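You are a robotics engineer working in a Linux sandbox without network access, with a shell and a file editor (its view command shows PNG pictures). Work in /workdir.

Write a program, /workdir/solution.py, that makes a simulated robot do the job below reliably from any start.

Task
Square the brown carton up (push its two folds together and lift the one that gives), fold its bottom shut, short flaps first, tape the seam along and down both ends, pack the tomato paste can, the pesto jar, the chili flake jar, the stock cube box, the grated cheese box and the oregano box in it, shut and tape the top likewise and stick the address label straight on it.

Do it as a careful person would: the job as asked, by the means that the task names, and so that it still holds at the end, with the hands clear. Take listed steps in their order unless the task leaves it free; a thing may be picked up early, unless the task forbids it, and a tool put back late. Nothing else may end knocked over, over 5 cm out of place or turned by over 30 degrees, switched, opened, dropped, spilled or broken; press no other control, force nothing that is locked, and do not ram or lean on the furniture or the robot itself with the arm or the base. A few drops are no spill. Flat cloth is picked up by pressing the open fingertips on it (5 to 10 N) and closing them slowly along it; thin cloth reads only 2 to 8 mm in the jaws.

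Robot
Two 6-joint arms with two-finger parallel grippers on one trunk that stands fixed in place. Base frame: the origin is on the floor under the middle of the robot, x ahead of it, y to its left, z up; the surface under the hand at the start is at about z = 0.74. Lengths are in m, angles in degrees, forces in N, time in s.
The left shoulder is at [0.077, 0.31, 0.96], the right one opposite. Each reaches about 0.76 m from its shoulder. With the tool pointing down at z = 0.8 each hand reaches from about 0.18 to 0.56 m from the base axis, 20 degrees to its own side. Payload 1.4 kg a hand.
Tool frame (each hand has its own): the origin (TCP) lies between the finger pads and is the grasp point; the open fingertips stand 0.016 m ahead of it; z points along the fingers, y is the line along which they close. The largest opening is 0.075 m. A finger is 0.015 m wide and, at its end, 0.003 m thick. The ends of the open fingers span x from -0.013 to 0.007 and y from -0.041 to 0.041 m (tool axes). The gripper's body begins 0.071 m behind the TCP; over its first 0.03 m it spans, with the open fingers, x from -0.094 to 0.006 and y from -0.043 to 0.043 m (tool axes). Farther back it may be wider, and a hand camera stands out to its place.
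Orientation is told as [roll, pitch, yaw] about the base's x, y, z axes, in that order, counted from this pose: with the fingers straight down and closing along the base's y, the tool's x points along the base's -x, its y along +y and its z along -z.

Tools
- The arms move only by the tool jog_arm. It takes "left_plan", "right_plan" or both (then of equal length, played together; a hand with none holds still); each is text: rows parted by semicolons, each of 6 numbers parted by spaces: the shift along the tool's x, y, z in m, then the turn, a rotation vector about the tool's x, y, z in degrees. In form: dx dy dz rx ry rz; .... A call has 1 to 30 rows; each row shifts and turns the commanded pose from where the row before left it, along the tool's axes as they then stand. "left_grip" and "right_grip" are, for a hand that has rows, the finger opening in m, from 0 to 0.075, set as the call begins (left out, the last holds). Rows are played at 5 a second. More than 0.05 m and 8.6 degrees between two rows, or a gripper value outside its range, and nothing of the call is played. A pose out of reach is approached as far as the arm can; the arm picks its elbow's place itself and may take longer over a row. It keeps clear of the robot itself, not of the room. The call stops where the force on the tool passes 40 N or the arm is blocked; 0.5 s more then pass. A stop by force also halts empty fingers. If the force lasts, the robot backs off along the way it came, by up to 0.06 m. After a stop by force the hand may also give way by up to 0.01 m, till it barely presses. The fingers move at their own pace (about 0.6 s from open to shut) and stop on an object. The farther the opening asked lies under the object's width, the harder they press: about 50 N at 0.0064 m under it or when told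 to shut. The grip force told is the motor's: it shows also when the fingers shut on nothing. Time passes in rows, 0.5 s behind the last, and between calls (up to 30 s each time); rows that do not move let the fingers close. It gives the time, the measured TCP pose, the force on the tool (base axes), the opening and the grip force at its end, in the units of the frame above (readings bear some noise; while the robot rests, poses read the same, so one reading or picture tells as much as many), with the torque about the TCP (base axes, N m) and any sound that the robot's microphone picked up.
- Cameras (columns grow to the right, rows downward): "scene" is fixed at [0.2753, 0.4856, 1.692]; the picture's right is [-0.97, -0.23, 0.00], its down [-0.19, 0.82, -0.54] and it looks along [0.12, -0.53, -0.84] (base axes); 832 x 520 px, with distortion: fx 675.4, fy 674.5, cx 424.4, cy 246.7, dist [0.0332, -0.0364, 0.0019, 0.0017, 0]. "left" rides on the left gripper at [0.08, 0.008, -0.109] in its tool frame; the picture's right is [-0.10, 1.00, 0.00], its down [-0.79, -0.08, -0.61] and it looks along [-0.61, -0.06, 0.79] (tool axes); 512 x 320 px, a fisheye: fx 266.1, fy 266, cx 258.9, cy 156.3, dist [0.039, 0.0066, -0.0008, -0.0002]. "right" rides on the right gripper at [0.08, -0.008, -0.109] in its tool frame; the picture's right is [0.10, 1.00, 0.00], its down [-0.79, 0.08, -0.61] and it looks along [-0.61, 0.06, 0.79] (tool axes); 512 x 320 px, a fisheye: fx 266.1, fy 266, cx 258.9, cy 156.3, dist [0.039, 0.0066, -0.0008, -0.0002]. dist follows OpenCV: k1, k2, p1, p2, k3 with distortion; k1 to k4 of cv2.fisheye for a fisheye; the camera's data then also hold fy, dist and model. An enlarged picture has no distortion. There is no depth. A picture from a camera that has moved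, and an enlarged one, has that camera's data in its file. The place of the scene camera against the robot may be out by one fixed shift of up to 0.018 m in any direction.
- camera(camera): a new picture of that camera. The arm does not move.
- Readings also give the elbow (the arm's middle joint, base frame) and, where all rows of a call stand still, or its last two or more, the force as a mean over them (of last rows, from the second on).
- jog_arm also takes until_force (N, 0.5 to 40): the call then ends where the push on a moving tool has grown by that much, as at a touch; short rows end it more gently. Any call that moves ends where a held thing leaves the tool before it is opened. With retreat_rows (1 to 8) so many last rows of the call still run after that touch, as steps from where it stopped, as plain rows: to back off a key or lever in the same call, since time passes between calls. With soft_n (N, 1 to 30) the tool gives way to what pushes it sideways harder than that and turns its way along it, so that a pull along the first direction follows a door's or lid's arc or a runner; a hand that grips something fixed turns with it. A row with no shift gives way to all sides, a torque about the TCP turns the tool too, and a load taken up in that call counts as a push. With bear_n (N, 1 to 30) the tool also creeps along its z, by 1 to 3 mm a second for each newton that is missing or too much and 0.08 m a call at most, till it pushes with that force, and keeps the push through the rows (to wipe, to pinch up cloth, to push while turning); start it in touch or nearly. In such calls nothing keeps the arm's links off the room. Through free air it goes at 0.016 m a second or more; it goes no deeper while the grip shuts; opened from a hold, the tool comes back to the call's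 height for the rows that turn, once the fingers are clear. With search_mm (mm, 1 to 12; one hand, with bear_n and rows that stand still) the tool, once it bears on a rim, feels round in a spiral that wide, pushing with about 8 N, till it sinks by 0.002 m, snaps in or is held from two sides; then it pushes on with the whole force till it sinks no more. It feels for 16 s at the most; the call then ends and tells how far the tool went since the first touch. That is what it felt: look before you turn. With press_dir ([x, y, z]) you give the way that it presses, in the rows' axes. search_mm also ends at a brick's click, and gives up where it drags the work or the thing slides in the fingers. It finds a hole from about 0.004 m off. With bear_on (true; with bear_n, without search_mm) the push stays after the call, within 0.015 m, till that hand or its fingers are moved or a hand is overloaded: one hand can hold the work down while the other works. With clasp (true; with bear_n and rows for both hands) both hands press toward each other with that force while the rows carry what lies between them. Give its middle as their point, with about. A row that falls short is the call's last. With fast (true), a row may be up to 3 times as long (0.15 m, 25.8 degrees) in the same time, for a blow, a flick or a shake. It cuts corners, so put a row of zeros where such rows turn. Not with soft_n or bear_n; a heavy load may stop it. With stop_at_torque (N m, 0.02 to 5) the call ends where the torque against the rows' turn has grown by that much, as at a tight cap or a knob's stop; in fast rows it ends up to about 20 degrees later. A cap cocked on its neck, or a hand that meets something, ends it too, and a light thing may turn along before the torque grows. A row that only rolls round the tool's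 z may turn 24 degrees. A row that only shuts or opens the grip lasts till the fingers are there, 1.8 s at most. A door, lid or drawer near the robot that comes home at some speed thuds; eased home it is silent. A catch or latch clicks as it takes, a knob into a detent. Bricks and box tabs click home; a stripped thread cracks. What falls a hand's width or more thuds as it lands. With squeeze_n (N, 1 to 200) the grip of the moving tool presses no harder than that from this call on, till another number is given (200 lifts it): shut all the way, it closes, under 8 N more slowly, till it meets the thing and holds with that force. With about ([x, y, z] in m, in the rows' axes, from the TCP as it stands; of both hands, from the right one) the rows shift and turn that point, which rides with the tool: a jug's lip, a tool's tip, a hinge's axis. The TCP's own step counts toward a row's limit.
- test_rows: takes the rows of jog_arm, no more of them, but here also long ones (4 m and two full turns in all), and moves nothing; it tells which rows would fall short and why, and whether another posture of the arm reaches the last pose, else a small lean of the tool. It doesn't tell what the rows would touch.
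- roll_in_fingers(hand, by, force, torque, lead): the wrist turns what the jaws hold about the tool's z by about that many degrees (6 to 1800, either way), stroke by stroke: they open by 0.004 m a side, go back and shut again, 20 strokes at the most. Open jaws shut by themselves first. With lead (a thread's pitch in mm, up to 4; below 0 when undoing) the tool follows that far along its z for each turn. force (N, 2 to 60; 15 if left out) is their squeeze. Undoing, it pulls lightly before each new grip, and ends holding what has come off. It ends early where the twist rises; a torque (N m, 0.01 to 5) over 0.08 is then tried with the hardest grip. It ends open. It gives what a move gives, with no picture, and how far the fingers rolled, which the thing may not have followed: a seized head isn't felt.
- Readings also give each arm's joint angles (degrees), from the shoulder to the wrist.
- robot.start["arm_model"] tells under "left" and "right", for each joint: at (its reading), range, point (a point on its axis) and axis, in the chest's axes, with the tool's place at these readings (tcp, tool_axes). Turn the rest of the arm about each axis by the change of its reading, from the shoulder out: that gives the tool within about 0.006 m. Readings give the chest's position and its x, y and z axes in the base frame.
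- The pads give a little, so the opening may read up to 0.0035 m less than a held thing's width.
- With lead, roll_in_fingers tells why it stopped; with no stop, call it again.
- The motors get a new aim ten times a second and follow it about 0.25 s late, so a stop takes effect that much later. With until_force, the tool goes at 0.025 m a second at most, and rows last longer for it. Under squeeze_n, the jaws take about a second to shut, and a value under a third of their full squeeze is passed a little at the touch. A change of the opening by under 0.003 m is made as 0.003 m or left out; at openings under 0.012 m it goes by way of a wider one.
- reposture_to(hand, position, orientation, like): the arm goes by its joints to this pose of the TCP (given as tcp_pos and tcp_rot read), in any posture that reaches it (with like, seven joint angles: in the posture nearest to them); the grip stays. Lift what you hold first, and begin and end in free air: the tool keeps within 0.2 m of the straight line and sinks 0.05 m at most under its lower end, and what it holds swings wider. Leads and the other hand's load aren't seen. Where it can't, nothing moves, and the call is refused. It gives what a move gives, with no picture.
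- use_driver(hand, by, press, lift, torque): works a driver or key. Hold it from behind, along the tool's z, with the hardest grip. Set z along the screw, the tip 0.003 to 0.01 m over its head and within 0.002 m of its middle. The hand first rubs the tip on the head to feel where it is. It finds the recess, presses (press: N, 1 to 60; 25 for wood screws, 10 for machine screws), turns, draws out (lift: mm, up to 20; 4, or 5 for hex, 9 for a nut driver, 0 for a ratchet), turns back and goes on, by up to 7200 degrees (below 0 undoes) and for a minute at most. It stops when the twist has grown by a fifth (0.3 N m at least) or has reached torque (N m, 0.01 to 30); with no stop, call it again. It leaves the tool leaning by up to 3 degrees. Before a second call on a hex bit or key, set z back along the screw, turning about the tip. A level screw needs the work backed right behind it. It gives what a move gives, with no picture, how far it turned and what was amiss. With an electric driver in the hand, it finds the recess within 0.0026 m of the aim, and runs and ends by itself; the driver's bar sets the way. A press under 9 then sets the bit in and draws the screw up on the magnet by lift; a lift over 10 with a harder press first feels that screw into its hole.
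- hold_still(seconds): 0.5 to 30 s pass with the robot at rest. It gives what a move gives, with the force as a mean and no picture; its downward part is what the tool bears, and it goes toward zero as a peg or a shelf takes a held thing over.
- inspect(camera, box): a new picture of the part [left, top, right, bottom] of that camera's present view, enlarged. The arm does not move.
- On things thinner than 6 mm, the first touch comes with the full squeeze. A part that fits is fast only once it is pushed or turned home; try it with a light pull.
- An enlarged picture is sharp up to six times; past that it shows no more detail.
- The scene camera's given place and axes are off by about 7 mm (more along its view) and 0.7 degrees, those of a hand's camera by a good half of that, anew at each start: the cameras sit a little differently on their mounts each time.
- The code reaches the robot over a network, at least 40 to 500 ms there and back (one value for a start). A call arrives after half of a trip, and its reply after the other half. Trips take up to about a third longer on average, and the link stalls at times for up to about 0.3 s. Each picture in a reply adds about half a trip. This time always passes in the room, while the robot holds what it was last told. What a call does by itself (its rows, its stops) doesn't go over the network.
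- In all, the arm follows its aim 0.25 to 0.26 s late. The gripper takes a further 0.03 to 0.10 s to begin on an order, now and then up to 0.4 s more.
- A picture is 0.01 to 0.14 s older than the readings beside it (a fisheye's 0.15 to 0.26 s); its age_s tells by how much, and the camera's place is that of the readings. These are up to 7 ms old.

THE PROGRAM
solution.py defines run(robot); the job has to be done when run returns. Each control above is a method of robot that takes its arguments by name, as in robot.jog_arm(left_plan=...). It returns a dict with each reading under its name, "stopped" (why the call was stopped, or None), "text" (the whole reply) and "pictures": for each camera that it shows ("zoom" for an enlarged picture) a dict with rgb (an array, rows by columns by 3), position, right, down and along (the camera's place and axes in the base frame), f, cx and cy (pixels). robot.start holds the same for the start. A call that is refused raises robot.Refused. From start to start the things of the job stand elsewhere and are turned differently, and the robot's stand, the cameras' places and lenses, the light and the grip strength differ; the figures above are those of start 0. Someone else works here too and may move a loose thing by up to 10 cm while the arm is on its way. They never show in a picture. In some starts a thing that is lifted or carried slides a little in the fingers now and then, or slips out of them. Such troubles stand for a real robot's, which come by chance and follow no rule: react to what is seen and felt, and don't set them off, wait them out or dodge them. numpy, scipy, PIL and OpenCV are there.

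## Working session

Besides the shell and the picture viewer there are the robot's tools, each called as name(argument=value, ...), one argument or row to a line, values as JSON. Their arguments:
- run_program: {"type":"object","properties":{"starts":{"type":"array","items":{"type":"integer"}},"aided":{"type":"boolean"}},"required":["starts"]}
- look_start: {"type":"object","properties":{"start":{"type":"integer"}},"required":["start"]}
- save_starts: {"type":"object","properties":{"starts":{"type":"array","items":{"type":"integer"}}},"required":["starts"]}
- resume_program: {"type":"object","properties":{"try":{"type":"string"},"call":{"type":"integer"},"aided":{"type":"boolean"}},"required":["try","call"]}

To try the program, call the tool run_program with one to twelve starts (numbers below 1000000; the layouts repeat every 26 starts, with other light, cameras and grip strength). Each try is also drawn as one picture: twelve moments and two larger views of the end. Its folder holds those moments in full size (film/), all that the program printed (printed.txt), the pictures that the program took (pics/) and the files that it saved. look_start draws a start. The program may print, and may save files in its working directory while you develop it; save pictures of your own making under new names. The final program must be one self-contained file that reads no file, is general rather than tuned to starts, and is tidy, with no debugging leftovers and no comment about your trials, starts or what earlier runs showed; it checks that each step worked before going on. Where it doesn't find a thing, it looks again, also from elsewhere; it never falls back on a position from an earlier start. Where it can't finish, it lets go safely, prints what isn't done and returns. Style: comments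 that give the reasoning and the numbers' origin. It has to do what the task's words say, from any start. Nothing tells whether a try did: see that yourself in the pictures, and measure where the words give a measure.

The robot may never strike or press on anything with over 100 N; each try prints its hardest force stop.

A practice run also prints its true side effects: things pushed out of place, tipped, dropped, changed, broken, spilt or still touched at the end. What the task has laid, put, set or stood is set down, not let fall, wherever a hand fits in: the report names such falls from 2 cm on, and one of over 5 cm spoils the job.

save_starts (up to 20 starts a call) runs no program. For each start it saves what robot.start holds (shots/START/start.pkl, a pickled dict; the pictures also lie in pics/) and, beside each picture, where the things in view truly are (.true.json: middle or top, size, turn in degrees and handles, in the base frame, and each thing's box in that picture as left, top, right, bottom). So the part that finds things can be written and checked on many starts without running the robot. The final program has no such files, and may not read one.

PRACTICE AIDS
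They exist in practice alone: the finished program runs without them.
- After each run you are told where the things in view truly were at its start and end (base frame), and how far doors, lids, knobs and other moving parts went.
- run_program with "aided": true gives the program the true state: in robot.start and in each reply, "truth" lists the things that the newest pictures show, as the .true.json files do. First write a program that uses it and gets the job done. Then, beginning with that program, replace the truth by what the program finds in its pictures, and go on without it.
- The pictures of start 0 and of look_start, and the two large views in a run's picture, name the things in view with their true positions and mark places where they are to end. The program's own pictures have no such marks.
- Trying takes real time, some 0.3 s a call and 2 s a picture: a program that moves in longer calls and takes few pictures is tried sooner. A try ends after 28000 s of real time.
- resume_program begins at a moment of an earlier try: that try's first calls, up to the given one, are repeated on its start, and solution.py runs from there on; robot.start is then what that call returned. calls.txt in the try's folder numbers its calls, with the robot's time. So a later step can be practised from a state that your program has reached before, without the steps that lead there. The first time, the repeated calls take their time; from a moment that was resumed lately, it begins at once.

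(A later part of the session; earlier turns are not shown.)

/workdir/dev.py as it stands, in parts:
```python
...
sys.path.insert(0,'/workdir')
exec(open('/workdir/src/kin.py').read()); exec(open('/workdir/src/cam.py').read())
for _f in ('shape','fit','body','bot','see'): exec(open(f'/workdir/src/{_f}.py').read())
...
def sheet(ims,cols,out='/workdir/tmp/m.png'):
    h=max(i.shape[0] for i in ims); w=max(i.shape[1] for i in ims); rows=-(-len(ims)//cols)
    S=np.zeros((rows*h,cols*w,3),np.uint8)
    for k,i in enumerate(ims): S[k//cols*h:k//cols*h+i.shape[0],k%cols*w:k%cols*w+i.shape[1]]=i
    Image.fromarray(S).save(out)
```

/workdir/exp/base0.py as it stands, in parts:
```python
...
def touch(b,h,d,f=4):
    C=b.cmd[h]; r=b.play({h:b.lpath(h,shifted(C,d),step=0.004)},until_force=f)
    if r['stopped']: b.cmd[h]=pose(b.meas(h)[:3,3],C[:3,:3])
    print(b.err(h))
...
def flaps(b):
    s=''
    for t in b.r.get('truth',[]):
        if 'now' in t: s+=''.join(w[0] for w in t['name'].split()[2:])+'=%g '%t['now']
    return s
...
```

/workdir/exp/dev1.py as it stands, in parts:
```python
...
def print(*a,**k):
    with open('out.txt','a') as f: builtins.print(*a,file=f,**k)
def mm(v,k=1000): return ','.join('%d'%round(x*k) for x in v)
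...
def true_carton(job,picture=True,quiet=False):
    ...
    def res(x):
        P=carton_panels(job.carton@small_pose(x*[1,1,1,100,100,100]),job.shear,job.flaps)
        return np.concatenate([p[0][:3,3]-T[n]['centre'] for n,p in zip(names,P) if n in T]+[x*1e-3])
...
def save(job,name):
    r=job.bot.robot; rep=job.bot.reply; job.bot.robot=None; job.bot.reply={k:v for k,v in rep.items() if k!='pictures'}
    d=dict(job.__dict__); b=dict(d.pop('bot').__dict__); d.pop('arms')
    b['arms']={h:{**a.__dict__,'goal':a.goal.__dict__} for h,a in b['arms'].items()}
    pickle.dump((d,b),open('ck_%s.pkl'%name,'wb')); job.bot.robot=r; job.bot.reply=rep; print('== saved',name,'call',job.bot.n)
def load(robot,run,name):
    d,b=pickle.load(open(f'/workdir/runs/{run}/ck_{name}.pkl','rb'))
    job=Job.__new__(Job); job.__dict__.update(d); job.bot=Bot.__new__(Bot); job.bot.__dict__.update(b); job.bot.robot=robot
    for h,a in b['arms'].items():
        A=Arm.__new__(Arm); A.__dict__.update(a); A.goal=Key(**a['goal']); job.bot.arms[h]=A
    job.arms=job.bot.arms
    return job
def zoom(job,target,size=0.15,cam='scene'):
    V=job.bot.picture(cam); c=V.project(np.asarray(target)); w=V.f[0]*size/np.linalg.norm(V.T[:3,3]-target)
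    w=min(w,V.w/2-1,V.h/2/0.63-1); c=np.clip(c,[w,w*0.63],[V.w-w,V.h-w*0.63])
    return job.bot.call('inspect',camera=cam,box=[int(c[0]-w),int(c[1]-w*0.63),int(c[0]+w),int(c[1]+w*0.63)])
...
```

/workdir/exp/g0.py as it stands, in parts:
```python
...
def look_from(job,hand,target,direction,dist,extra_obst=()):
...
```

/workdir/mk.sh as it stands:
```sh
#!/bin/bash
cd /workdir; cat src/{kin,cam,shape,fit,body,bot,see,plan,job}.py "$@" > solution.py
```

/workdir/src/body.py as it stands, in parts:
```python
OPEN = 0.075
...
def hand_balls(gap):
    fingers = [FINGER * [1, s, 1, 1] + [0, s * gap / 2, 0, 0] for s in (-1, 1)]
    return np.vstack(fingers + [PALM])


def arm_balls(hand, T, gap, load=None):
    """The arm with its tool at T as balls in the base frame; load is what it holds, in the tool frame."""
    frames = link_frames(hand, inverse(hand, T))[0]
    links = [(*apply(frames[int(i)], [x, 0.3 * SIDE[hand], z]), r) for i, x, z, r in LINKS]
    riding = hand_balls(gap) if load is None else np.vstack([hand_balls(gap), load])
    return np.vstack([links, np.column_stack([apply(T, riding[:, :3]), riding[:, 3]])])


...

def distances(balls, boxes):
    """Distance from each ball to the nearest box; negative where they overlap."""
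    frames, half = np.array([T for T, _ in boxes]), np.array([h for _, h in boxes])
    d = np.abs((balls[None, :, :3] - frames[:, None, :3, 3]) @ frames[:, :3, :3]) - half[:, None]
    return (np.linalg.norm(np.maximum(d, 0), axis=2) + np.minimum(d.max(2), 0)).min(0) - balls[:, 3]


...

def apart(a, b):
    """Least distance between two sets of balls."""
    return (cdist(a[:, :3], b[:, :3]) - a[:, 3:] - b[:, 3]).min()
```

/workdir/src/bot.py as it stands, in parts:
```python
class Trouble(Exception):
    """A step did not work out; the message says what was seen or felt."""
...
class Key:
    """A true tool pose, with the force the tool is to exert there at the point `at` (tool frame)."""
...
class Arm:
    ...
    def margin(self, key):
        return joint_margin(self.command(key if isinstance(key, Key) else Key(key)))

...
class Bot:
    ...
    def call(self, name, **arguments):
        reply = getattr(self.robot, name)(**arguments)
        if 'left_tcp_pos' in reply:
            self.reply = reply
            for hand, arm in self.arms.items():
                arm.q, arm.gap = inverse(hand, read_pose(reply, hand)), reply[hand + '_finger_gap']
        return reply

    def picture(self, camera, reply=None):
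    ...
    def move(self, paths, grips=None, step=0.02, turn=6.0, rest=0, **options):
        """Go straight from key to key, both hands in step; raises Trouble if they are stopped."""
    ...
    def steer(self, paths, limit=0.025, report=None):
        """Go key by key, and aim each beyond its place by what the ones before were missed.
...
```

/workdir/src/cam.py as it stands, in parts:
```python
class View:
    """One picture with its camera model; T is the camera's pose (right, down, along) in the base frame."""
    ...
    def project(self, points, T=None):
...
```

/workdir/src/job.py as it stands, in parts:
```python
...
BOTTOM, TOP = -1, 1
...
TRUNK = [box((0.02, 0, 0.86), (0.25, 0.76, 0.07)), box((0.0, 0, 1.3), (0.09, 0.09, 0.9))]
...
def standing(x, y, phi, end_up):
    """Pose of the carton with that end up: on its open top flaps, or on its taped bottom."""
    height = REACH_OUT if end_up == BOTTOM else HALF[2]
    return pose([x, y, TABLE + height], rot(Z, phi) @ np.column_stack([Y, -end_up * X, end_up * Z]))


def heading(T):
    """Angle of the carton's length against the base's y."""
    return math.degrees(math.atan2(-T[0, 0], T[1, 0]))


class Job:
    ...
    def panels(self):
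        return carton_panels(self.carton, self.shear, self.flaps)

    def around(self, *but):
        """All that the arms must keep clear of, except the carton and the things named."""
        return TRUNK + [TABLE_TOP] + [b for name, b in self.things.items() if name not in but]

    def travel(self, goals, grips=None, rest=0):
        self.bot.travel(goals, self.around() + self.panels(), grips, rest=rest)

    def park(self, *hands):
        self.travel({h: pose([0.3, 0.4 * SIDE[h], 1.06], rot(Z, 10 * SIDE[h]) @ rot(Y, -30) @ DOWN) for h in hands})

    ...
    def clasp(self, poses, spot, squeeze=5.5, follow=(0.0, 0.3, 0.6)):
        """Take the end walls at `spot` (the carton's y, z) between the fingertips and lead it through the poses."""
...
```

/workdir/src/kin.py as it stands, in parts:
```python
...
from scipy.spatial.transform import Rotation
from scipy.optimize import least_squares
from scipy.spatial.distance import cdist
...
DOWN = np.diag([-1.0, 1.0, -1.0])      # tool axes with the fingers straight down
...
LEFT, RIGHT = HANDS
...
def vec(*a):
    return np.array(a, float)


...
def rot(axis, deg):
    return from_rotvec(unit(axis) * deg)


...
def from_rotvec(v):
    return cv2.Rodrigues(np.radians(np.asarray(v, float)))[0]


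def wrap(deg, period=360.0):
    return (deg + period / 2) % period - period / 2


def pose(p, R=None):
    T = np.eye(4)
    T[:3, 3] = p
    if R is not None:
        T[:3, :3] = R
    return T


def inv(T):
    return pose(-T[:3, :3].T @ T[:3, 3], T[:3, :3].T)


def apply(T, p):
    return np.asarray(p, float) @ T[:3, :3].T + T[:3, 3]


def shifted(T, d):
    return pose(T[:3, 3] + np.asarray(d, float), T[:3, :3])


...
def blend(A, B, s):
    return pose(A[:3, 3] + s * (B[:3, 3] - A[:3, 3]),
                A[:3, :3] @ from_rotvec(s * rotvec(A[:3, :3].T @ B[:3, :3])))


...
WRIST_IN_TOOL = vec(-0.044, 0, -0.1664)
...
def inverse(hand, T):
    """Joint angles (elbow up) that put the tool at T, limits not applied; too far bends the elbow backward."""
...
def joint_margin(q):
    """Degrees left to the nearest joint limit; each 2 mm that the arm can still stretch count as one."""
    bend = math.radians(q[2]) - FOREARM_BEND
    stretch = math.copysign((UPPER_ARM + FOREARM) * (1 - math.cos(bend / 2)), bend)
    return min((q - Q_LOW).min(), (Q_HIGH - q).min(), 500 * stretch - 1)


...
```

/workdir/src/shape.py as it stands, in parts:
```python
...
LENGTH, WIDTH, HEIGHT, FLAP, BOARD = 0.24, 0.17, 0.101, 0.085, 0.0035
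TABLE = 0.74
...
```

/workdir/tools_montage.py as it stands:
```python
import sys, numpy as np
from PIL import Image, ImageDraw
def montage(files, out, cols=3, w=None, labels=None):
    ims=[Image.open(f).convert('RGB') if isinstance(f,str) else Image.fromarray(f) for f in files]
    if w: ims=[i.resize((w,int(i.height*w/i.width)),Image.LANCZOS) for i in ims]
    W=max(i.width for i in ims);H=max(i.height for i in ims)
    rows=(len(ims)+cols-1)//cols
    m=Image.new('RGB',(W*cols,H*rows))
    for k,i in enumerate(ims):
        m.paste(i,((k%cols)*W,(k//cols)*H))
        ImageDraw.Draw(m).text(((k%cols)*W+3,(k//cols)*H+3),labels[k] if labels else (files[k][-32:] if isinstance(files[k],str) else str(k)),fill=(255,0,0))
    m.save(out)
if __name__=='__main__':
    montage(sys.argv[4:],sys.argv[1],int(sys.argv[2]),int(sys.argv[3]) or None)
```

```bash
cd /workdir; cat > tmp/pack1.py <<'E'
import os; os.environ['OMP_NUM_THREADS']='1'; os.environ['OPENBLAS_NUM_THREADS']='1'
exec(open('/workdir/dev.py').read())
from scipy.optimize import minimize
import time
NAMES=['can','pesto','chili','stock','cheese','oreg']
SZ=np.array([[53,53,62],[54,54,66],[42,42,70],[66,42,30],[60,45,58],[56,36,50]])/1000
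ROUND=[1,1,1,0,0,0]
LO,HI,SPLAY,SPLAYL,SECS=[float(a) for a in sys.argv[1:6]]
HB=[hand_balls(s[1]+0.006) for s in SZ]
def rim(i):
    if ROUND[i]: a=np.radians(np.arange(0,360,15)); return np.c_[np.cos(a),np.sin(a)]*SZ[i,0]/2
    t=np.linspace(-1,1,7); o=np.ones(7); return np.vstack([np.c_[t,o],np.c_[t,-o],np.c_[o,t],np.c_[-o,t]])*SZ[i,:2]/2
RIM=[rim(i) for i in range(6)]
def R2(a): c,s=math.cos(a),math.sin(a); return np.array([[c,-s],[s,c]])
def sd(i,v,p):
    l=(p-v[:2])@R2(v[2])
    if ROUND[i]: return np.hypot(l[:,0],l[:,1])-SZ[i,0]/2
    d=np.abs(l)-SZ[i,:2]/2; return np.hypot(*np.maximum(d,0).T)+np.minimum(d.max(1),0)
def balls(i,v):
    x,y,yaw,lean,off=v; b=HB[i]; c,s=math.cos(lean),math.sin(lean)
    a=b[:,0]-0.001; h=-b[:,2]
    u=a*c+h*s+off; z=h*c-a*s+0.747+0.003+SZ[i,2]-0.006
    return np.c_[u,b[:,1]]@R2(yaw).T+v[:2],z,b[:,3]
def smin(d,k=0.0007): m=d.min(); return m-k*np.log(np.exp(-(d-m)/k).mean()*3)*0
def cons(V,order):
    out=[]; 
    for n,i in enumerate(order):
        p,z,r=balls(i,V[i]); up=np.maximum(z-0.846,0); low=z-r<0.935
        for ax,half,sp in ((0,0.12,SPLAY),(1,0.085,SPLAYL)):
            t=math.radians(sp)
            for sg in (1,-1):
                e=half-sg*p[:,ax]; d=np.where(z>0.846,e*math.cos(t)+up*math.sin(t),e)-r
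                out.append(d[low].min()+0.002)
        q=RIM[i]@R2(V[i,2]).T+V[i,:2]
        out+=[0.12-np.abs(q[:,0]).max(),0.085-np.abs(q[:,1]).max()]
        for j in order[:n]:
            out.append(sd(j,V[j],q).min())
            h=sd(j,V[j],p); dz=z-(0.747+SZ[j,2])
            out.append((np.hypot(np.maximum(h,0),np.maximum(dz,0))+np.minimum(np.maximum(h,dz),0)-r).min())
    return np.array(out)
S=np.array([0.01,0.01,0.1,0.1,0.01])
def solve(rng):
    order=list(rng.permutation(6)); slots=np.array([[-0.07,-0.03],[-0.05,0.03],[0.06,0.03],[0.045,-0.03],[-0.01,-0.03],[0.005,0.03]])
    if rng.uniform()<0.5: slots=slots[[0,1,3,2,5,4]]
    V=np.zeros((6,5))
    for n,i in enumerate(order): V[i]=[*(slots[n]+rng.normal(size=2)*0.005),rng.normal()*0.1,[0.4,0.4,-0.1,-0.1,0.1,0.1][n],0]
    b=[]
    for i in range(6):
        o=0.002 if ROUND[i] else SZ[i,0]/2-0.014
        b+=[(-10,10),(-7,7),(-7,7),(math.radians(LO)*10,math.radians(HI)*10),(-o*100,o*100)]
    r=minimize(lambda x:-x[-1],np.r_[(V/S).ravel(),0],jac=lambda x:np.r_[np.zeros(30),-1.0],bounds=b+[(-5,5)],constraints={'type':'ineq','fun':lambda x:cons(x[:-1].reshape(6,5)*S,order)*100-x[-1]},method='SLSQP',options={'maxiter':25,'eps':1e-3})
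    V=r.x[:-1].reshape(6,5)*S
    return cons(V,order).min(),order,V
rng=np.random.default_rng(0); t=time.time(); res=[]
while time.time()-t<SECS: res.append(solve(rng))
res.sort(key=lambda r:-r[0]); print(sys.argv[1:],len(res),'tries',[round(r[0]*1000,1) for r in res[:6]])
m,order,V=res[0]
for i in order: print('  %-7s s %4d w %4d yaw %4d lean %4d off %3d'%(NAMES[i],V[i,0]*1000,V[i,1]*1000,math.degrees(V[i,2]),math.degrees(V[i,3]),V[i,4]*1000))
E
(python3 tmp/pack1.py -15 35 0 0 120; python3 tmp/pack1.py 0 35 0 0 100) > tmp/p1.txt & (python3 tmp/pack1.py 0 35 50 0 120; python3 tmp/pack1.py 0 35 50 30 100) > tmp/p2.txt; wait; cat tmp/p1.txt tmp/p2.txt
```

```text
['-15', '35', '0', '0', '120'] 185 tries [np.float64(8.7), np.float64(7.6), np.float64(7.4), np.float64(7.0), np.float64(6.7), np.float64(6.6)]
  stock   s  -77 w  -28 yaw   -1 lean   34 off  18
  cheese  s  -76 w   25 yaw    0 lean   34 off  15
  pesto   s   53 w  -33 yaw  -25 lean  -14 off  -2
  chili   s   51 w   37 yaw   17 lean  -14 off  -2
  oreg    s   -6 w   33 yaw   -1 lean    6 off   7
  can     s   -8 w  -29 yaw  -21 lean   -1 off   0
['0', '35', '0', '0', '100'] 162 tries [np.float64(3.2), np.float64(3.1), np.float64(3.1), np.float64(3.1), np.float64(2.9), np.float64(2.8)]
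  stock   s  -83 w  -30 yaw    0 lean   34 off  18
  cheese  s  -82 w   34 yaw    0 lean   35 off  16
  oreg    s   35 w  -22 yaw   10 lean    0 off -14
  pesto   s   22 w   30 yaw    3 lean    0 off  -2
  chili   s  -28 w   35 yaw    3 lean    6 off   1
  can     s  -21 w  -30 yaw    6 lean    7 off   2
['0', '35', '50', '0', '120'] 189 tries [np.float64(10.5), np.float64(10.2), np.float64(10.0), np.float64(9.9), np.float64(9.8), np.float64(9.6)]
  stock   s  -74 w  -32 yaw    5 lean   35 off  19
  can     s  -73 w   25 yaw   -7 lean   31 off   2
  cheese  s   74 w  -32 yaw  -15 lean    0 off -11
  chili   s   88 w   28 yaw    0 lean    0 off   1
  pesto   s   25 w   23 yaw    8 lean    2 off  -2
  oreg    s    0 w  -31 yaw    0 lean   10 off -13
['0', '35', '50', '30', '100'] 150 tries [np.float64(10.9), np.float64(10.9), np.float64(10.6), np.float64(10.4), np.float64(10.4), np.float64(10.3)]
  stock   s  -74 w  -31 yaw    5 lean   34 off  18
  can     s  -68 w   27 yaw  -14 lean   29 off   1
  cheese  s   73 w  -34 yaw  -18 lean    0 off -15
  chili   s   88 w   29 yaw    0 lean    1 off   1
  pesto   s   26 w   24 yaw    9 lean    2 off  -1
  oreg    s    0 w  -31 yaw    0 lean   12 off -13
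```

```bash
cd /workdir; cat > tmp/pack2.py <<'E'
exec(open('/workdir/dev.py').read())
D=[(-77,-28,-1,34,18,30),(-76,25,0,34,15,58),(53,-33,-25,-14,-2,66),(51,37,17,-14,-2,70),(-6,33,-1,6,7,50),(-8,-29,-21,-1,0,62)]
def tool(c,phi,d,up=0):
    s,w,yaw,lean,off,h=d
    Q=rot(Z,phi+90)   # x: along carton to the left, y: = Z x u
    R=Q@rot(Z,yaw); p=vec(*c,0)+Q@vec(s,w,0)/1000+R[:,0]*off/1000+(0.744+h/1000+up)*Z
    return pose(p,R@rot(Y,lean)@np.diag([1.,-1,-1]))
for c in [(0.33,-0.08),(0.37,-0.06),(0.39,-0.04),(0.42,-0.075),(0.44,-0.075),(0.40,0.08),(0.32,0.08)]:
    print(c,'d %.3f'%np.hypot(c[0]-0.06,c[1]-0.3))
    for phi in (-40,-20,0,20):
        print('   ',phi,[ '%3d/%3d'%tuple(joint_margin(inverse(LEFT,tool(c,phi,d,u))) for u in (0,0.04)) for d in D])
E
python3 tmp/pack2.py
```

```text
(0.33, -0.08) d 0.466
    -40 [' 23/ 20', ' 47/ 41', ' 20/ 20', ' 21/ 14', ' 38/ 31', ' 16/ 12']
    -20 [' 32/ 29', ' 53/ 48', ' 23/ 18', ' 14/  7', ' 38/ 31', '  9/  5']
    0 [' 40/ 37', ' 54/ 50', ' 17/ 10', '  8/  1', ' 32/ 28', '  5/  1']
    20 [' 47/ 44', ' 52/ 48', ' 11/  4', '  5/ -2', ' 25/ 21', '  3/  0']
(0.37, -0.06) d 0.475
    -40 [' 17/ 14', ' 40/ 35', ' 14/ 14', ' 21/ 14', ' 36/ 29', ' 14/ 10']
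    -20 [' 25/ 22', ' 48/ 43', ' 20/ 16', ' 13/  6', ' 35/ 29', '  7/  2']
    0 [' 33/ 31', ' 50/ 45', ' 14/  9', '  7/  0', ' 29/ 25', '  1/ -8']
    20 [' 41/ 38', ' 48/ 44', '  9/  2', '  2/ -7', ' 23/ 19', '  0/-13']
(0.39, -0.04) d 0.474
    -40 [' 16/ 13', ' 36/ 33', ' 11/ 11', ' 23/ 15', ' 36/ 29', ' 16/ 12']
    -20 [' 24/ 21', ' 48/ 43', ' 22/ 18', ' 15/  7', ' 36/ 29', '  8/  4']
    0 [' 33/ 30', ' 50/ 46', ' 15/ 11', '  8/  0', ' 31/ 27', '  3/ -3']
    20 [' 40/ 38', ' 49/ 45', ' 10/  3', '  3/ -5', ' 24/ 20', '  0/-11']
(0.42, -0.075) d 0.520
    -40 ['-12/-17', ' 19/ 15', '  6/  3', '  3/ -2', ' 19/ 15', '-11/-19']
    -20 ['  2/  0', ' 25/ 21', '  0/-10', '-16/-24', ' 14/ 10', '-25/-30']
    0 [' 10/  7', ' 28/ 24', '-14/-22', '-25/-32', '  8/  4', '-32/-37']
    20 [' 18/ 15', ' 27/ 23', '-22/-29', '-30/-37', '  2/ -1', '-36/-40']
(0.44, -0.075) d 0.534
    -40 ['-25/-28', ' 11/  7', '  0/ -4', ' -8/-18', ' 12/  8', '-22/-28']
    -20 [' -9/-15', ' 18/ 14', '-12/-19', '-22/-29', '  8/  4', '-33/-37']
    0 ['  2/  0', ' 20/ 17', '-24/-28', '-30/-36', '  2/ -1', '-40/-44']
    20 [' 10/  8', ' 20/ 16', '-31/-35', '-36/-40', ' -6/-14', '-43/-47']
(0.4, 0.08) d 0.405
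    -40 [' 19/ 19', ' 19/ 19', ' -1/ -1', ' 39/ 32', ' 23/ 23', '  7/  7']
    -20 [' 41/ 41', ' 45/ 45', ' 19/ 19', ' 32/ 25', ' 44/ 39', ' 26/ 26']
    0 [' 59/ 58', ' 60/ 60', ' 37/ 30', ' 27/ 19', ' 47/ 40', ' 33/ 26']
    20 [' 66/ 66', ' 65/ 68', ' 31/ 24', ' 23/ 16', ' 47/ 40', ' 31/ 24']
(0.32, 0.08) d 0.341
    -40 [' 27/ 27', ' 29/ 29', '  6/  6', ' 44/ 36', ' 32/ 32', ' 15/ 15']
    -20 [' 49/ 49', ' 49/ 53', ' 27/ 27', ' 38/ 30', ' 53/ 46', ' 34/ 34']
    0 [' 57/ 60', ' 47/ 51', ' 43/ 35', ' 34/ 26', ' 55/ 47', ' 42/ 35']
    20 [' 53/ 55', ' 47/ 50', ' 38/ 30', ' 31/ 24', ' 55/ 47', ' 41/ 33']
```

```bash
cd /workdir; sed -e 's/order=list(rng.permutation(6));/order=list(rng.permutation(FIRST))+list(rng.permutation([i for i in range(6) if i not in FIRST]));/' -e 's/^LO,HI/FIRST=eval(sys.argv[6])\nLO,HI/' -e 's/^m,order,V=res\[0\]/for m,order,V in res[:2]:/' -e 's/^for i in order: print/  print(m)\n  for i in order: print/' tmp/pack1.py > tmp/pack3.py
(python3 tmp/pack3.py -12 35 0 0 150 "[4,1]"; python3 tmp/pack3.py -12 35 0 0 100 "[4,5]") > tmp/p1.txt & (python3 tmp/pack3.py -12 35 0 0 150 "[4,3]"; python3 tmp/pack3.py -6 35 0 0 100 "[4,3]") > tmp/p2.txt; wait; sed 's/np.float64//g' tmp/p1.txt tmp/p2.txt
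```

```text
['-12', '35', '0', '0', '150', '[4,1]'] 224 tries [(4.9), (4.4), (4.1), (4.0), (3.9), (3.9)]
0.004854732806347845
  cheese  s  -79 w  -34 yaw    2 lean   35 off  16
  pesto   s  -62 w   31 yaw   -7 lean   35 off   2
  can     s   46 w   28 yaw   -1 lean  -11 off  -1
  oreg    s   55 w  -36 yaw    0 lean  -11 off -13
  stock   s  -10 w  -34 yaw    0 lean    8 off  13
  chili   s   -7 w   32 yaw   -1 lean    6 off   0
0.004389959821249794
  cheese  s  -81 w  -33 yaw    0 lean   35 off  16
  pesto   s  -58 w   31 yaw   -7 lean   33 off   1
  chili   s   46 w   34 yaw    0 lean  -11 off  -1
  oreg    s   58 w  -29 yaw    1 lean  -11 off -14
  stock   s   -8 w  -34 yaw   -1 lean   18 off  -5
  can     s   -2 w   17 yaw   -2 lean    5 off   0
['-12', '35', '0', '0', '100', '[4,5]'] 132 tries [(6.0), (6.0), (5.9), (5.9), (5.8), (5.8)]
0.006046499244959725
  cheese  s  -75 w  -33 yaw    4 lean   33 off  15
  oreg    s  -74 w   36 yaw   -2 lean   34 off  13
  pesto   s   48 w  -36 yaw  -23 lean  -11 off  -1
  stock   s   51 w   30 yaw   -3 lean   -7 off -19
  can     s  -14 w   28 yaw   -6 lean    9 off   2
  chili   s  -11 w  -34 yaw  -14 lean    4 off   0
0.005962303953861988
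  oreg    s  -76 w  -34 yaw   -1 lean   35 off  14
  cheese  s  -79 w   30 yaw    0 lean   35 off  16
  stock   s   44 w  -30 yaw    3 lean   -4 off -16
  pesto   s   48 w   33 yaw   20 lean  -12 off  -1
  can     s  -11 w   29 yaw   13 lean    2 off  -1
  chili   s  -20 w  -32 yaw    3 lean    8 off  -2
['-12', '35', '0', '0', '150', '[4,3]'] 209 tries [(8.0), (7.6), (7.4), (7.4), (7.4), (7.4)]
0.007988535697640237
  stock   s  -78 w  -29 yaw    1 lean   34 off  17
  cheese  s  -75 w   28 yaw   -2 lean   35 off  16
  pesto   s   49 w  -35 yaw  -28 lean  -12 off  -1
  chili   s   48 w   36 yaw   24 lean  -12 off  -2
  oreg    s   -8 w   33 yaw    0 lean   14 off   0
  can     s  -11 w  -27 yaw  -13 lean    3 off   0
0.00763729303981283
  stock   s  -79 w  -30 yaw    0 lean   35 off  17
  cheese  s  -77 w   26 yaw    0 lean   35 off  16
  can     s   48 w   29 yaw   27 lean  -11 off  -1
  chili   s   47 w  -39 yaw  -22 lean  -11 off  -1
  oreg    s   -9 w  -34 yaw    1 lean    6 off   1
  pesto   s  -13 w   25 yaw   -6 lean    9 off  -1
['-6', '35', '0', '0', '100', '[4,3]'] 141 tries [(6.3), (6.1), (6.1), (5.7), (5.7), (5.6)]
0.006291412363734761
  stock   s  -80 w  -21 yaw    0 lean   34 off  18
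  cheese  s  -76 w   29 yaw    0 lean   34 off  14
  pesto   s   37 w   34 yaw   25 lean   -6 off  -1
  oreg    s   44 w  -39 yaw   -8 lean   -6 off -13
  can     s  -14 w  -27 yaw    6 lean    9 off   1
  chili   s  -18 w   34 yaw   17 lean    2 off   1
0.0061430089722818194
  stock   s  -80 w  -32 yaw    0 lean   33 off  19
  cheese  s  -78 w   30 yaw   -1 lean   35 off  16
  pesto   s   37 w  -33 yaw  -23 lean   -5 off  -1
  oreg    s   44 w   36 yaw    2 lean   -5 off -13
  can     s  -15 w   27 yaw    4 lean    4 off  -1
  chili   s  -19 w  -34 yaw  -17 lean    4 off   0
```

```bash
cd /workdir; python3 - <<'E'
import re
s=open('src/body.py').read()
old=s[s.index('def distances'):s.index('def apart')]
new='''def gaps(balls, solids):
    """Distance of each ball (columns) from each solid (rows); negative where they overlap.

    A solid is (pose, half sizes): a box, or with no second size a cylinder about its z.
    """
    frames, half = np.array([T for T, _ in solids]), np.array([h for _, h in solids])
    d = np.abs((balls[None, :, :3] - frames[:, None, :3, 3]) @ frames[:, :3, :3])
    turned_ones = half[:, 1] == 0
    d[turned_ones, :, 0] = np.hypot(d[turned_ones, :, 0], d[turned_ones, :, 1])
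    d[turned_ones, :, 1] = -1
    d -= half[:, None]
    return np.linalg.norm(np.maximum(d, 0), axis=2) + np.minimum(d.max(2), 0) - balls[:, 3]


def distances(balls, solids):
    return gaps(balls, solids).min(0)


def clearance(balls, solids):
    return gaps(balls, solids).min()


def skin(solid):
    """A solid's upright sides as balls without size."""
    T, half = solid
    ring = np.array([rot(Z, a)[:2, 0] for a in range(0, 360, 15)])
    ring = ring * half[0] if half[1] == 0 else ring / np.abs(ring).max(1, keepdims=True) * half[:2]
    return np.array([(*apply(T, (*p, z)), 0.0) for p in ring for z in (-half[2], 0, half[2])])


def carried(balls, T):
    return np.column_stack([apply(T, balls[:, :3]), balls[:, 3]])


'''
s=s.replace(old,new).replace("np.column_stack([apply(T, riding[:, :3]), riding[:, 3]])","carried(riding, T)")
open('src/body.py','w').write(s)
s=open('src/plan.py').read()
s+='''

def crowding(balls, solids):
    """Grows steeply as the balls near any of the solids: by 1 for each that they touch."""
    return np.exp(-np.maximum(gaps(balls, solids).min(1), -0.03) / 0.006).sum()


def strain(arm, T):
    """Likewise for the joint limits."""
    return 2 * math.exp(-max(arm.margin(T), -30) / 4)


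def least(cost, limits):
    """The step within the limits (either way) that costs least."""
    limits = np.asarray(limits, float)
    return limits * minimize(lambda u: math.log(cost(u * limits) + 0.01 * (1 + u @ u)), np.zeros(len(limits)), method='L-BFGS-B',
                             bounds=[(-1, 1)] * len(limits), options={'maxiter': 8, 'eps': 0.02}).x


def way_up(arm, T, gap, load, solids, rise):
    """Poses from T upward, 0.02 m apart, each swerving and turning a little to where there is most room."""
    way = [T]
    while way[-1][2, 3] < T[2, 3] + rise:
        def step(x):
            return pose(way[-1][:3, 3] + (x[0], x[1], 0.02), from_rotvec(x[2:]) @ way[-1][:3, :3])

        way.append(step(least(lambda x: crowding(arm_balls(arm.hand, step(x), gap, load), solids) + strain(arm, step(x)),
                              (0.01, 0.01, 6, 6, 6))))
    return way
'''
open('src/plan.py','w').write(s)
s=open('src/kin.py').read().replace("import least_squares","import least_squares, minimize"); open('src/kin.py','w').write(s)
E
cat > exp/g1.py <<'E'

GOODS = {
    'stock cube box': ((66, 42, 30), (-78, -29, 1, 34, 17)),
    'grated cheese box': ((60, 45, 58), (-75, 28, -2, 35, 16)),
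    'pesto jar': ((54, 0, 66), (49, -35, -28, -12, 0)),
    'chili flake jar': ((42, 0, 70), (48, 36, 24, -12, 0)),
    'oregano box': ((56, 36, 50), (-8, 33, 0, 14, 0)),
    'tomato paste can': ((53, 0, 62), (-11, -27, -10, 6, 0))}
FLOOR = TABLE + 2 * BOARD

def half_of(name):
    return np.array(GOODS[name][0]) / 2000

def grip_on(solid, azimuth, lean, offset=0.0):
    T, half = solid
    R = rot(Z, azimuth)
    return pose(T[:3, 3] + (half[2] - 0.006) * Z + offset * R[:, 0], R @ rot(Y, lean) @ np.diag([1.0, -1.0, -1.0]))

def yaw_of(T):
    return math.degrees(math.atan2(T[1, 0], T[0, 0]))

def slot(carton, name, mirror, change=(0, 0, 0, 0)):
    s, w, yaw, lean, offset = GOODS[name][1]
    Q, half = rot(Z, heading(carton) + 90), half_of(name)
    yaw = heading(carton) + 90 + mirror * yaw + change[2]
    solid = pose(vec(*carton[:2, 3], FLOOR + half[2]) + Q @ vec(s / 1000 + change[0], mirror * w / 1000 + change[1], 0), rot(Z, yaw)), half
    return solid, grip_on(solid, yaw, lean + change[3], offset / 1000)

def sides(job):
    return [p for i, p in enumerate(job.panels()) if i % 3 != 1]

def true_goods(job):
    for cam in ('scene','left'):
        job.bot.call('camera',camera=cam)
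    for n in GOODS:
        t=job.bot.truth[n]; job.things[n]=(pose(t['centre'],rot(Z,t['yaw'])),half_of(n))
def goodsrep(job,n):
    t=job.bot.truth[n]; Q=rot(Z,heading(job.carton)+90)
    print('   ',n,'in carton',mm((vec(*t['centre'])-job.carton[:3,3])@Q),'foot',t['foot_top_z'][0],'yaw %.0f'%wrap(t['yaw']-heading(job.carton)-90,180),'tilt',t['tilt'],'fresh',n in job.bot.now)

def width_in(solid, T):
    F, half = solid
    return 2 * half[0] if half[1] == 0 else 2 * np.abs(T[:3, 1] @ F[:3, :3]) @ half

def best_grip(job, name, grips):
    arm, solid = job.arms[LEFT], job.things[name]
    solids = job.around(name, 'goods board') + job.panels()
    def cost(T):
        return strain(arm, T) + strain(arm, shifted(T, 0.02 * Z)) + crowding(arm_balls(LEFT, T, min(OPEN, width_in(solid, T) + 0.022)), solids[:2] + solids[3:])
    T = min(grips, key=cost)
    return T, cost(T)

def pick(job, name, T):
    bot, arm = job.bot, job.arms[LEFT]
    solid = job.things[name]
    width = width_in(solid, T)
    gap = min(OPEN, width + 0.022)
    down = way_up(arm, T, gap, None, job.around() + job.panels(), 0.05)[::-1]
    job.travel({LEFT: down[0]}, {LEFT: gap})
    bot.steer({LEFT: [Key(k) for k in down + down[-1:]]}, report=lambda m: print(m, end=''))
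    bot.move({LEFT: [arm.goal]}, {LEFT: 0.0}, rest=5, squeeze_n=20)
    print('gap %.4f of %.4f' % (arm.gap, width), bot.reply['left_finger_force'])
    del job.things[name]
    arm.load = carried(skin(solid), inv(T))
    arm.weight = (1.0, apply(inv(T), solid[0][:3, 3]))
    bot.move({LEFT: way_up(arm, T, width, arm.load, job.around('goods board') + job.panels(), 0.07)[1:]})
    return inv(T) @ solid[0]

def put(job, name, solid, T, solids, rise):
    bot, arm = job.bot, job.arms[LEFT]
    width = width_in(solid, T)
    down = way_up(arm, T, width, arm.load, solids, rise)[::-1]
    up = way_up(arm, T, width + 0.007, None, solids + [solid], rise)
    print('down', [(round(arm.margin(k)), round(1000*clearance(arm.balls(k,width), solids))) for k in down])
    print('up', [(round(arm.margin(k)), round(1000*clearance(arm_balls(LEFT,k,width+0.007), solids))) for k in up])
    job.travel({LEFT: down[0]})
    bot.move({LEFT: down[1:-5]})
    bot.steer({LEFT: [Key(k) for k in down[-5:]]}, report=lambda m: print(m, end=''))
    print('gap %.4f' % arm.gap)
    arm.load = arm.weight = None
    bot.move({LEFT: [arm.goal]}, {LEFT: width + 0.007}, rest=3)
    bot.move({LEFT: up[1:]})
    job.things[name] = solid

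def pack(job, mirror):
    arm = job.arms[LEFT]
    for n, name in enumerate(GOODS):
        true_goods(job); true_carton(job)
        solid = job.things[name]
        later = [slot(job.carton, other, mirror)[0] for other in list(GOODS)[n + 1:]]
        solids = TRUNK + [job.things[other] for other in list(GOODS)[:n]] + sides(job)
        def cost(x):
            there, T = slot(job.carton, name, mirror, x)
            return (crowding(arm_balls(LEFT, T, width_in(there, T) + 0.006, carried(skin(there), inv(T))), solids)
                    + (crowding(skin(there), later) if later else 0) + strain(arm, T))
        change = least(cost, (0.006, 0.006, 10, 6))
        there, T = slot(job.carton, name, mirror, change)
        lean, offset = GOODS[name][1][3] + change[3], GOODS[name][1][4] / 1000
        azimuths = yaw_of(solid[0]) + (np.arange(0, 360, 10) if solid[1][1] == 0 else vec(0, 180))
        G, c = best_grip(job, name, [grip_on(solid, a, lean, offset) for a in azimuths])
        print(name, 'change', change, 'cost %.2f' % cost(change), 'pick cost %.2f az %.0f margin %.0f' % (c, yaw_of(G), arm.margin(G)))
        if c > 1.2:
            raise Trouble('needs restaging')
        pick(job, name, G)
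        put(job, name, there, T, solids, 0.2)
        true_goods(job); true_carton(job); goodsrep(job, name); print('    wanted', mm((there[0][:3,3]-job.carton[:3,3])@rot(Z,heading(job.carton)+90)))
E
cat > exp/f7.py <<'E'
def run(robot):
    job=load(robot,'065_start7','t3'); bot=job.bot; job.chunk=4
    job.flaps['left',-1]=job.flaps['right',-1]=job.flaps['front',-1]=job.flaps['back',-1]=90
    T=job.carton
    job.clasp([blend(T,standing(0.365,-0.06,-14,TOP),s) for s in np.linspace(0,1,5)],(0,0.02),8)
    job.park(LEFT,RIGHT); true_carton(job); save(job,'prepack')
    pack(job,1)
    job.park(LEFT); true_goods(job); zoom(job,job.carton[:3,3],0.2); save(job,'packed')
E
./mk.sh exp/dev1.py exp/g0.py exp/g1.py exp/f7.py; python3 dry.py 7; cut -c1-250 tmp/dry/out.txt | sed "s/\['0,0,0'\]//g"
```

```text
dry ok, robot time 208, cpu 33
left merit 1.0970251287310697 [ 0.332 -0.655 -0.679] [ 0.243 -0.694 -0.678] [ 0.007 -0.003  0.016]
right merit 1.6513615102448818 [ 0.312  0.632 -0.709] [ 0.398  0.584 -0.708] [0.007 0.003 0.016]
felt {'left': np.float64(0.0), 'right': np.float64(0.0)}
t9
== saved prepack call 245
stock cube box change [-0.001  0.003 10.     6.   ] cost 2.09 pick cost 0.05 az 87 margin 19
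gap 0.0000 of 0.0420 0
down [(29, 44), (30, 40), (32, 35), (35, 32), (38, 28), (49, 21), (59, 17), (60, 17), (59, 18), (63, 16), (52, 2)]
up [(52, 2), (51, 12), (60, 20), (55, 25), (54, 29), (55, 31), (55, 31), (55, 31), (56, 32), (51, 39), (47, 50)]
gap 0.0000
    stock cube box in carton 331,-106,-28 foot 0.749 yaw 11 tilt 0 fresh True
    wanted -79,-26,-30
grated cheese box change [-0.004 -0.006 -0.578  6.   ] cost 0.53 pick cost 0.02 az 92 margin 24
gap 0.0000 of 0.0450 0
down [(27, 47), (27, 45), (28, 41), (28, 38), (27, 34), (26, 30), (29, 25), (39, 20), (46, 18), (49, 19), (55, 13)]
up [(55, 15), (55, 15), (47, 23), (46, 27), (45, 30), (42, 31), (38, 32), (35, 35), (32, 44), (30, 57), (29, 73)]
gap 0.0000
    grated cheese box in carton 312,-10,-14 foot 0.749 yaw 16 tilt 0 fresh True
    wanted -79,22,-16
pesto jar change [ 0.006  0.005 -3.477 -6.   ] cost 0.44 pick cost 0.12 az -92 margin 21
gap 0.0000 of 0.0540 0
down [(26, 46), (26, 37), (25, 36), (25, 35), (25, 33), (24, 30), (24, 26), (25, 25), (26, 24), (28, 23), (29, 15)]
up [(29, 15), (28, 19), (26, 21), (25, 23), (25, 25), (25, 28), (25, 31), (26, 36), (26, 49), (26, 63), (26, 76)]
gap 0.0000
    pesto jar in carton 216,-30,-10 foot 0.749 yaw 12 tilt 0 fresh True
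    wanted 55,-30,-12
chili flake jar change [  0.006  -0.006 -10.     -4.381] cost 0.97 pick cost 0.10 az -97 margin 22
gap 0.0000 of 0.0420 0
down [(26, 56), (26, 47), (26, 46), (26, 47), (25, 43), (25, 36), (24, 31), (23, 29), (21, 26), (18, 21), (12, 8)]
up [(12, 8), (9, 11), (16, 17), (21, 24), (23, 28), (24, 33), (25, 41), (25, 49), (26, 59), (26, 70), (26, 83)]
gap 0.0000
    chili flake jar in carton 193,65,-8 foot 0.749 yaw 17 tilt 0 fresh True
    wanted 54,30,-10
oregano box change [-0.006 -0.006  2.217 -6.   ] cost 0.55 pick cost 0.01 az -94 margin 25
gap 0.0000 of 0.0360 0
down [(27, 66), (27, 63), (27, 54), (27, 46), (27, 38), (26, 34), (25, 31), (23, 28), (21, 23), (23, 20), (33, 14)]
up [(33, 12), (31, 12), (20, 21), (22, 26), (24, 29), (25, 31), (26, 36), (27, 43), (27, 51), (27, 60), (27, 70)]
gap 0.0000
    oregano box in carton 291,86,-18 foot 0.749 yaw 10 tilt 0 fresh True
    wanted -14,27,-20
tomato paste can change [  0.006   0.006 -10.     -0.324] cost 0.36 pick cost 0.28 az -97 margin 12
gap 0.0000 of 0.0530 0
down [(27, 50), (27, 41), (27, 41), (27, 40), (27, 40), (27, 34), (26, 29), (25, 26), (24, 25), (22, 23), (16, 12)]
up [(16, 12), (14, 12), (24, 24), (26, 26), (27, 28), (28, 33), (28, 38), (28, 42), (27, 51), (27, 66), (27, 79)]
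gap 0.0000
    tomato paste can in carton 235,-127,-12 foot 0.749 yaw 7 tilt 0 fresh True
    wanted -5,-21,-14
== saved packed call 380
```

```bash
cd /workdir; cat > tmp/a2.py <<'E'
import os,builtins
os.chdir('/workdir/tmp/dry'); exec(open('/workdir/solution.py').read()); print=builtins.print
job=load(None,'065_start7','t3'); print(job.shear,job.flaps)
job.carton=standing(0.365,-0.06,-14,TOP)
for n in GOODS:
    there,T=slot(job.carton,n,1); b=arm_balls(LEFT,T,width_in(there,T)+0.006,carried(skin(there),inv(T)))
    print(n,mm(gaps(b,sides(job)).min(1)),job.arms[LEFT].margin(T))
E
python3 tmp/a2.py; tail -5 runs/065_start7/out.txt | cut -c1-250
```

```text
87.7 {('front', -1): 90.2, ('front', 1): 0.7, ('back', -1): 90.0, ('back', 1): 0.8, ('right', -1): 89.9, ('right', 1): -0.0, ('left', -1): 90}
stock cube box 9,-14,29,32,65,68,11,7 33.71037736678857
grated cheese box 62,44,25,24,9,9,18,12 55.148317871506926
pesto jar 9,6,42,6,35,35,62,33 23.483337852237923
chili flake jar 44,9,46,4,12,9,63,28 15.864724271917112
oregano box 73,43,28,-1,7,7,39,35 45.67585083635396
tomato paste can 7,5,61,20,56,53,23,16 10.832091621803952
233 C 380,-106,819 rot 3,109,1 | on 116,5,36 d 1,0,5 | on -122,3,32 d -3,1,-1
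234 C 408,-107,803 rot 2,97,1 | on 116,5,35 d -1,-1,4 | on -123,2,31 d -2,0,-1
235 C 423,-107,793 rot 2,90,1 | on 116,5,34 d 0,-1,3 | on -123,2,31 d -1,0,-1
true carton 423,-107,793 phi -1.0 moved 3,3,0 [ 0.   0.1 -1. ] res 0.0006 238 t437 C510,-108,792 y-91 t90 btf=0.8 ftf=0.7 rbf=89.9 | l d=1,-1,1 | r d=2,1,-3  sh88
== saved t3 call 238
```

```bash
cd /workdir; cat > exp/f8.py <<'E'
def run(robot):
    job=load(robot,'065_start7','t3'); bot=job.bot; job.chunk=4
    job.flaps['left',-1]=job.flaps['right',-1]=job.flaps['front',-1]=job.flaps['back',-1]=90
    T=job.carton
    job.clasp([blend(T,standing(0.365,-0.06,-14,TOP),s) for s in np.linspace(0,1,5)],(0,0.02),8)
    job.park(LEFT,RIGHT); true_carton(job); save(job,'prepack')
    job.travel({LEFT:pose([0.42,0.1,0.95],rot(Z,-50)@DOWN)},rest=2)
    W=apply(job.arms[LEFT].tool(),WRIST_IN_TOOL); out=[]
    for d in ((-0.6,-0.8,0.0),(0.3,-1,0.0),(0,-1,-0.6)):
        look_from(job,RIGHT,W,d,0.3); v=bot.picture(RIGHT); out.append((v.rgb,v.T,v.f,v.c,v.dist,job.arms[LEFT].balls(job.arms[LEFT].tool())))
    pickle.dump(out,open('w.pkl','wb'))
E
./mk.sh exp/dev1.py exp/g0.py exp/g1.py exp/f8.py; python3 dry.py 7
```

```text
dry ok, robot time 27, cpu 5
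```

resume_program(
  try="065_start7",
  call=238,
  aided=true,
)

```text
start 7: the program ran to its end; ended at 474 s after 16 calls; force stops 0; side effects: none; picture: runs/067_start7/film.png
truly, at the start (base frame, m): brown carton middle [0.451, -0.115, 0.742], turned -85.0 degrees; tomato paste can middle [0.545, 0.136, 0.78], turned 83.0 degrees; brown carton inside top [0.407, -0.119, 0.828], turned -85.0 degrees; pesto jar middle [0.447, 0.14, 0.782], turned 88.0 degrees; chili flake jar middle [0.349, 0.143, 0.784], turned 93.0 degrees; stock cube box middle [0.548, 0.236, 0.764], turned 87.0 degrees; grated cheese box middle [0.45, 0.24, 0.778], turned 92.0 degrees; oregano box middle [0.352, 0.243, 0.774], turned 86.0 degrees; address label middle [0.608, -0.493, 0.815], turned -89.0 degrees; brown carton front bottom flap middle [0.357, -0.123, 0.742], turned to 0.0 degrees (shut 90.0, open 0.0); brown carton left bottom flap middle [0.358, -0.088, 0.749], turned to 0.0 degrees (shut 90.0, open 0.0); brown carton back bottom flap middle [0.373, -0.293, 0.752], turned to 0.0 degrees (shut 90.0, open 0.0); brown carton left wall middle [0.448, -0.08, 0.749], turned to 2.0 degrees (shut 90.0, open 0.0); brown carton back wall middle [0.467, -0.284, 0.752], turned to 178.0 degrees (shut 90.0, open 0.0); brown carton left top flap middle [0.537, -0.072, 0.749], turned to 0.0 degrees (shut 90.0, open 0.0); brown carton front top flap middle [0.544, -0.106, 0.742], turned to 0.0 degrees (shut 90.0, open 0.0)
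truly, at the end (base frame, m): brown carton middle [0.448, -0.078, 0.792], turned -104.0 degrees; tomato paste can middle [0.545, 0.137, 0.78], turned 83.0 degrees; brown carton inside top [0.364, -0.057, 0.748], turned -104.0 degrees; pesto jar middle [0.446, 0.142, 0.782], turned 88.0 degrees; chili flake jar middle [0.349, 0.143, 0.784], turned 93.0 degrees; stock cube box middle [0.548, 0.236, 0.764], turned 87.0 degrees; grated cheese box middle [0.45, 0.24, 0.778], turned 92.0 degrees; oregano box middle [0.352, 0.243, 0.774], turned 86.0 degrees; address label middle [0.608, -0.493, 0.815], turned -89.0 degrees; brown carton left top flap middle [0.393, 0.058, 0.883], turned to -0.0 degrees (shut 90.0, open 0.0); brown carton left wall middle [0.393, 0.058, 0.793], turned to 87.7 degrees (shut 90.0, open 0.0); brown carton front top flap middle [0.448, -0.078, 0.886], turned to 0.7 degrees (shut 90.0, open 0.0); brown carton back top flap middle [0.279, -0.042, 0.887], turned to 0.8 degrees (shut 90.0, open 0.0); goods board middle [0.448, 0.19, 0.744], turned 88.0 degrees; brown carton right top flap middle [0.334, -0.178, 0.883], turned to -0.0 degrees (shut 90.0, open 0.0); brown carton back wall middle [0.278, -0.042, 0.793], turned to 92.3 degrees (shut 90.0, open 0.0)
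truly, parts that move: brown carton front bottom flap turns from 90 (shut) to 0 (open) degrees: 0 at the start, 0 to 0 on the way, 0 at the end; brown carton left bottom flap turns from 90 (shut) to 0 (open) degrees: 0 at the start, 0 to 89.9 on the way, 89.9 at the end; brown carton back bottom flap turns from 90 (shut) to 0 (open) degrees: 0 at the start, 0 to 89.8 on the way, 89.8 at the end; brown carton left wall turns from 90 (shut) to 0 (open) degrees: 2 at the start, 2 to 87.7 on the way, 87.7 at the end; brown carton back wall turns from 90 (shut) to 0 (open) degrees: 178 at the start, 92.3 to 178 on the way, 92.3 at the end; brown carton left top flap turns from 90 (shut) to 0 (open) degrees: 0 at the start, 0 to 0 on the way, -0 at the end; brown carton front top flap turns from 90 (shut) to 0 (open) degrees: 0 at the start, 0 to 0.7 on the way, 0.7 at the end; brown carton right top flap turns from 90 (shut) to 0 (open) degrees: -0 at the start, -0 to -0 on the way, -0 at the end
```

```bash
cd /workdir; cat runs/067_start7/out.txt | tail -2 | cut -c1-200; cat > tmp/a3.py <<'E'
exec(open('/workdir/dev.py').read())
ims=[]
for rgb,T,f,c,dist,B in pickle.load(open('/workdir/runs/067_start7/w.pkl','rb')):
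    V=View(dict(rgb=rgb,position=T[:3,3],right=T[:3,0],down=T[:3,1],along=T[:3,2],f=f[0],cx=c[0],cy=c[1],dist=dist,model='fisheye'))
    im=cv2.resize(rgb,None,fx=2,fy=2,interpolation=cv2.INTER_CUBIC).copy()
    for b in B[B[:,3]>0.018]:
        p=V.project(b[:3])*2; cv2.circle(im,(int(p[0]),int(p[1])),int(2*f[0]*math.asin(min(1,b[3]/np.linalg.norm(b[:3]-T[:3,3])))),(0,255,0),1)
    ims.append(im[:,200:840])
sheet(ims,3)
E
python3 tmp/a3.py
```

```text
true carton 364,-57,793 phi -14.2 moved -1,3,1 [ 0.1  0.4 -0.2] res 0.0006 247 t456 C448,-78,792 y-104 t90 btf=0.8 ftf=0.7 | l d=-1,1,2 | r d=1,0,-2  sh88
== saved prepack call 247
```

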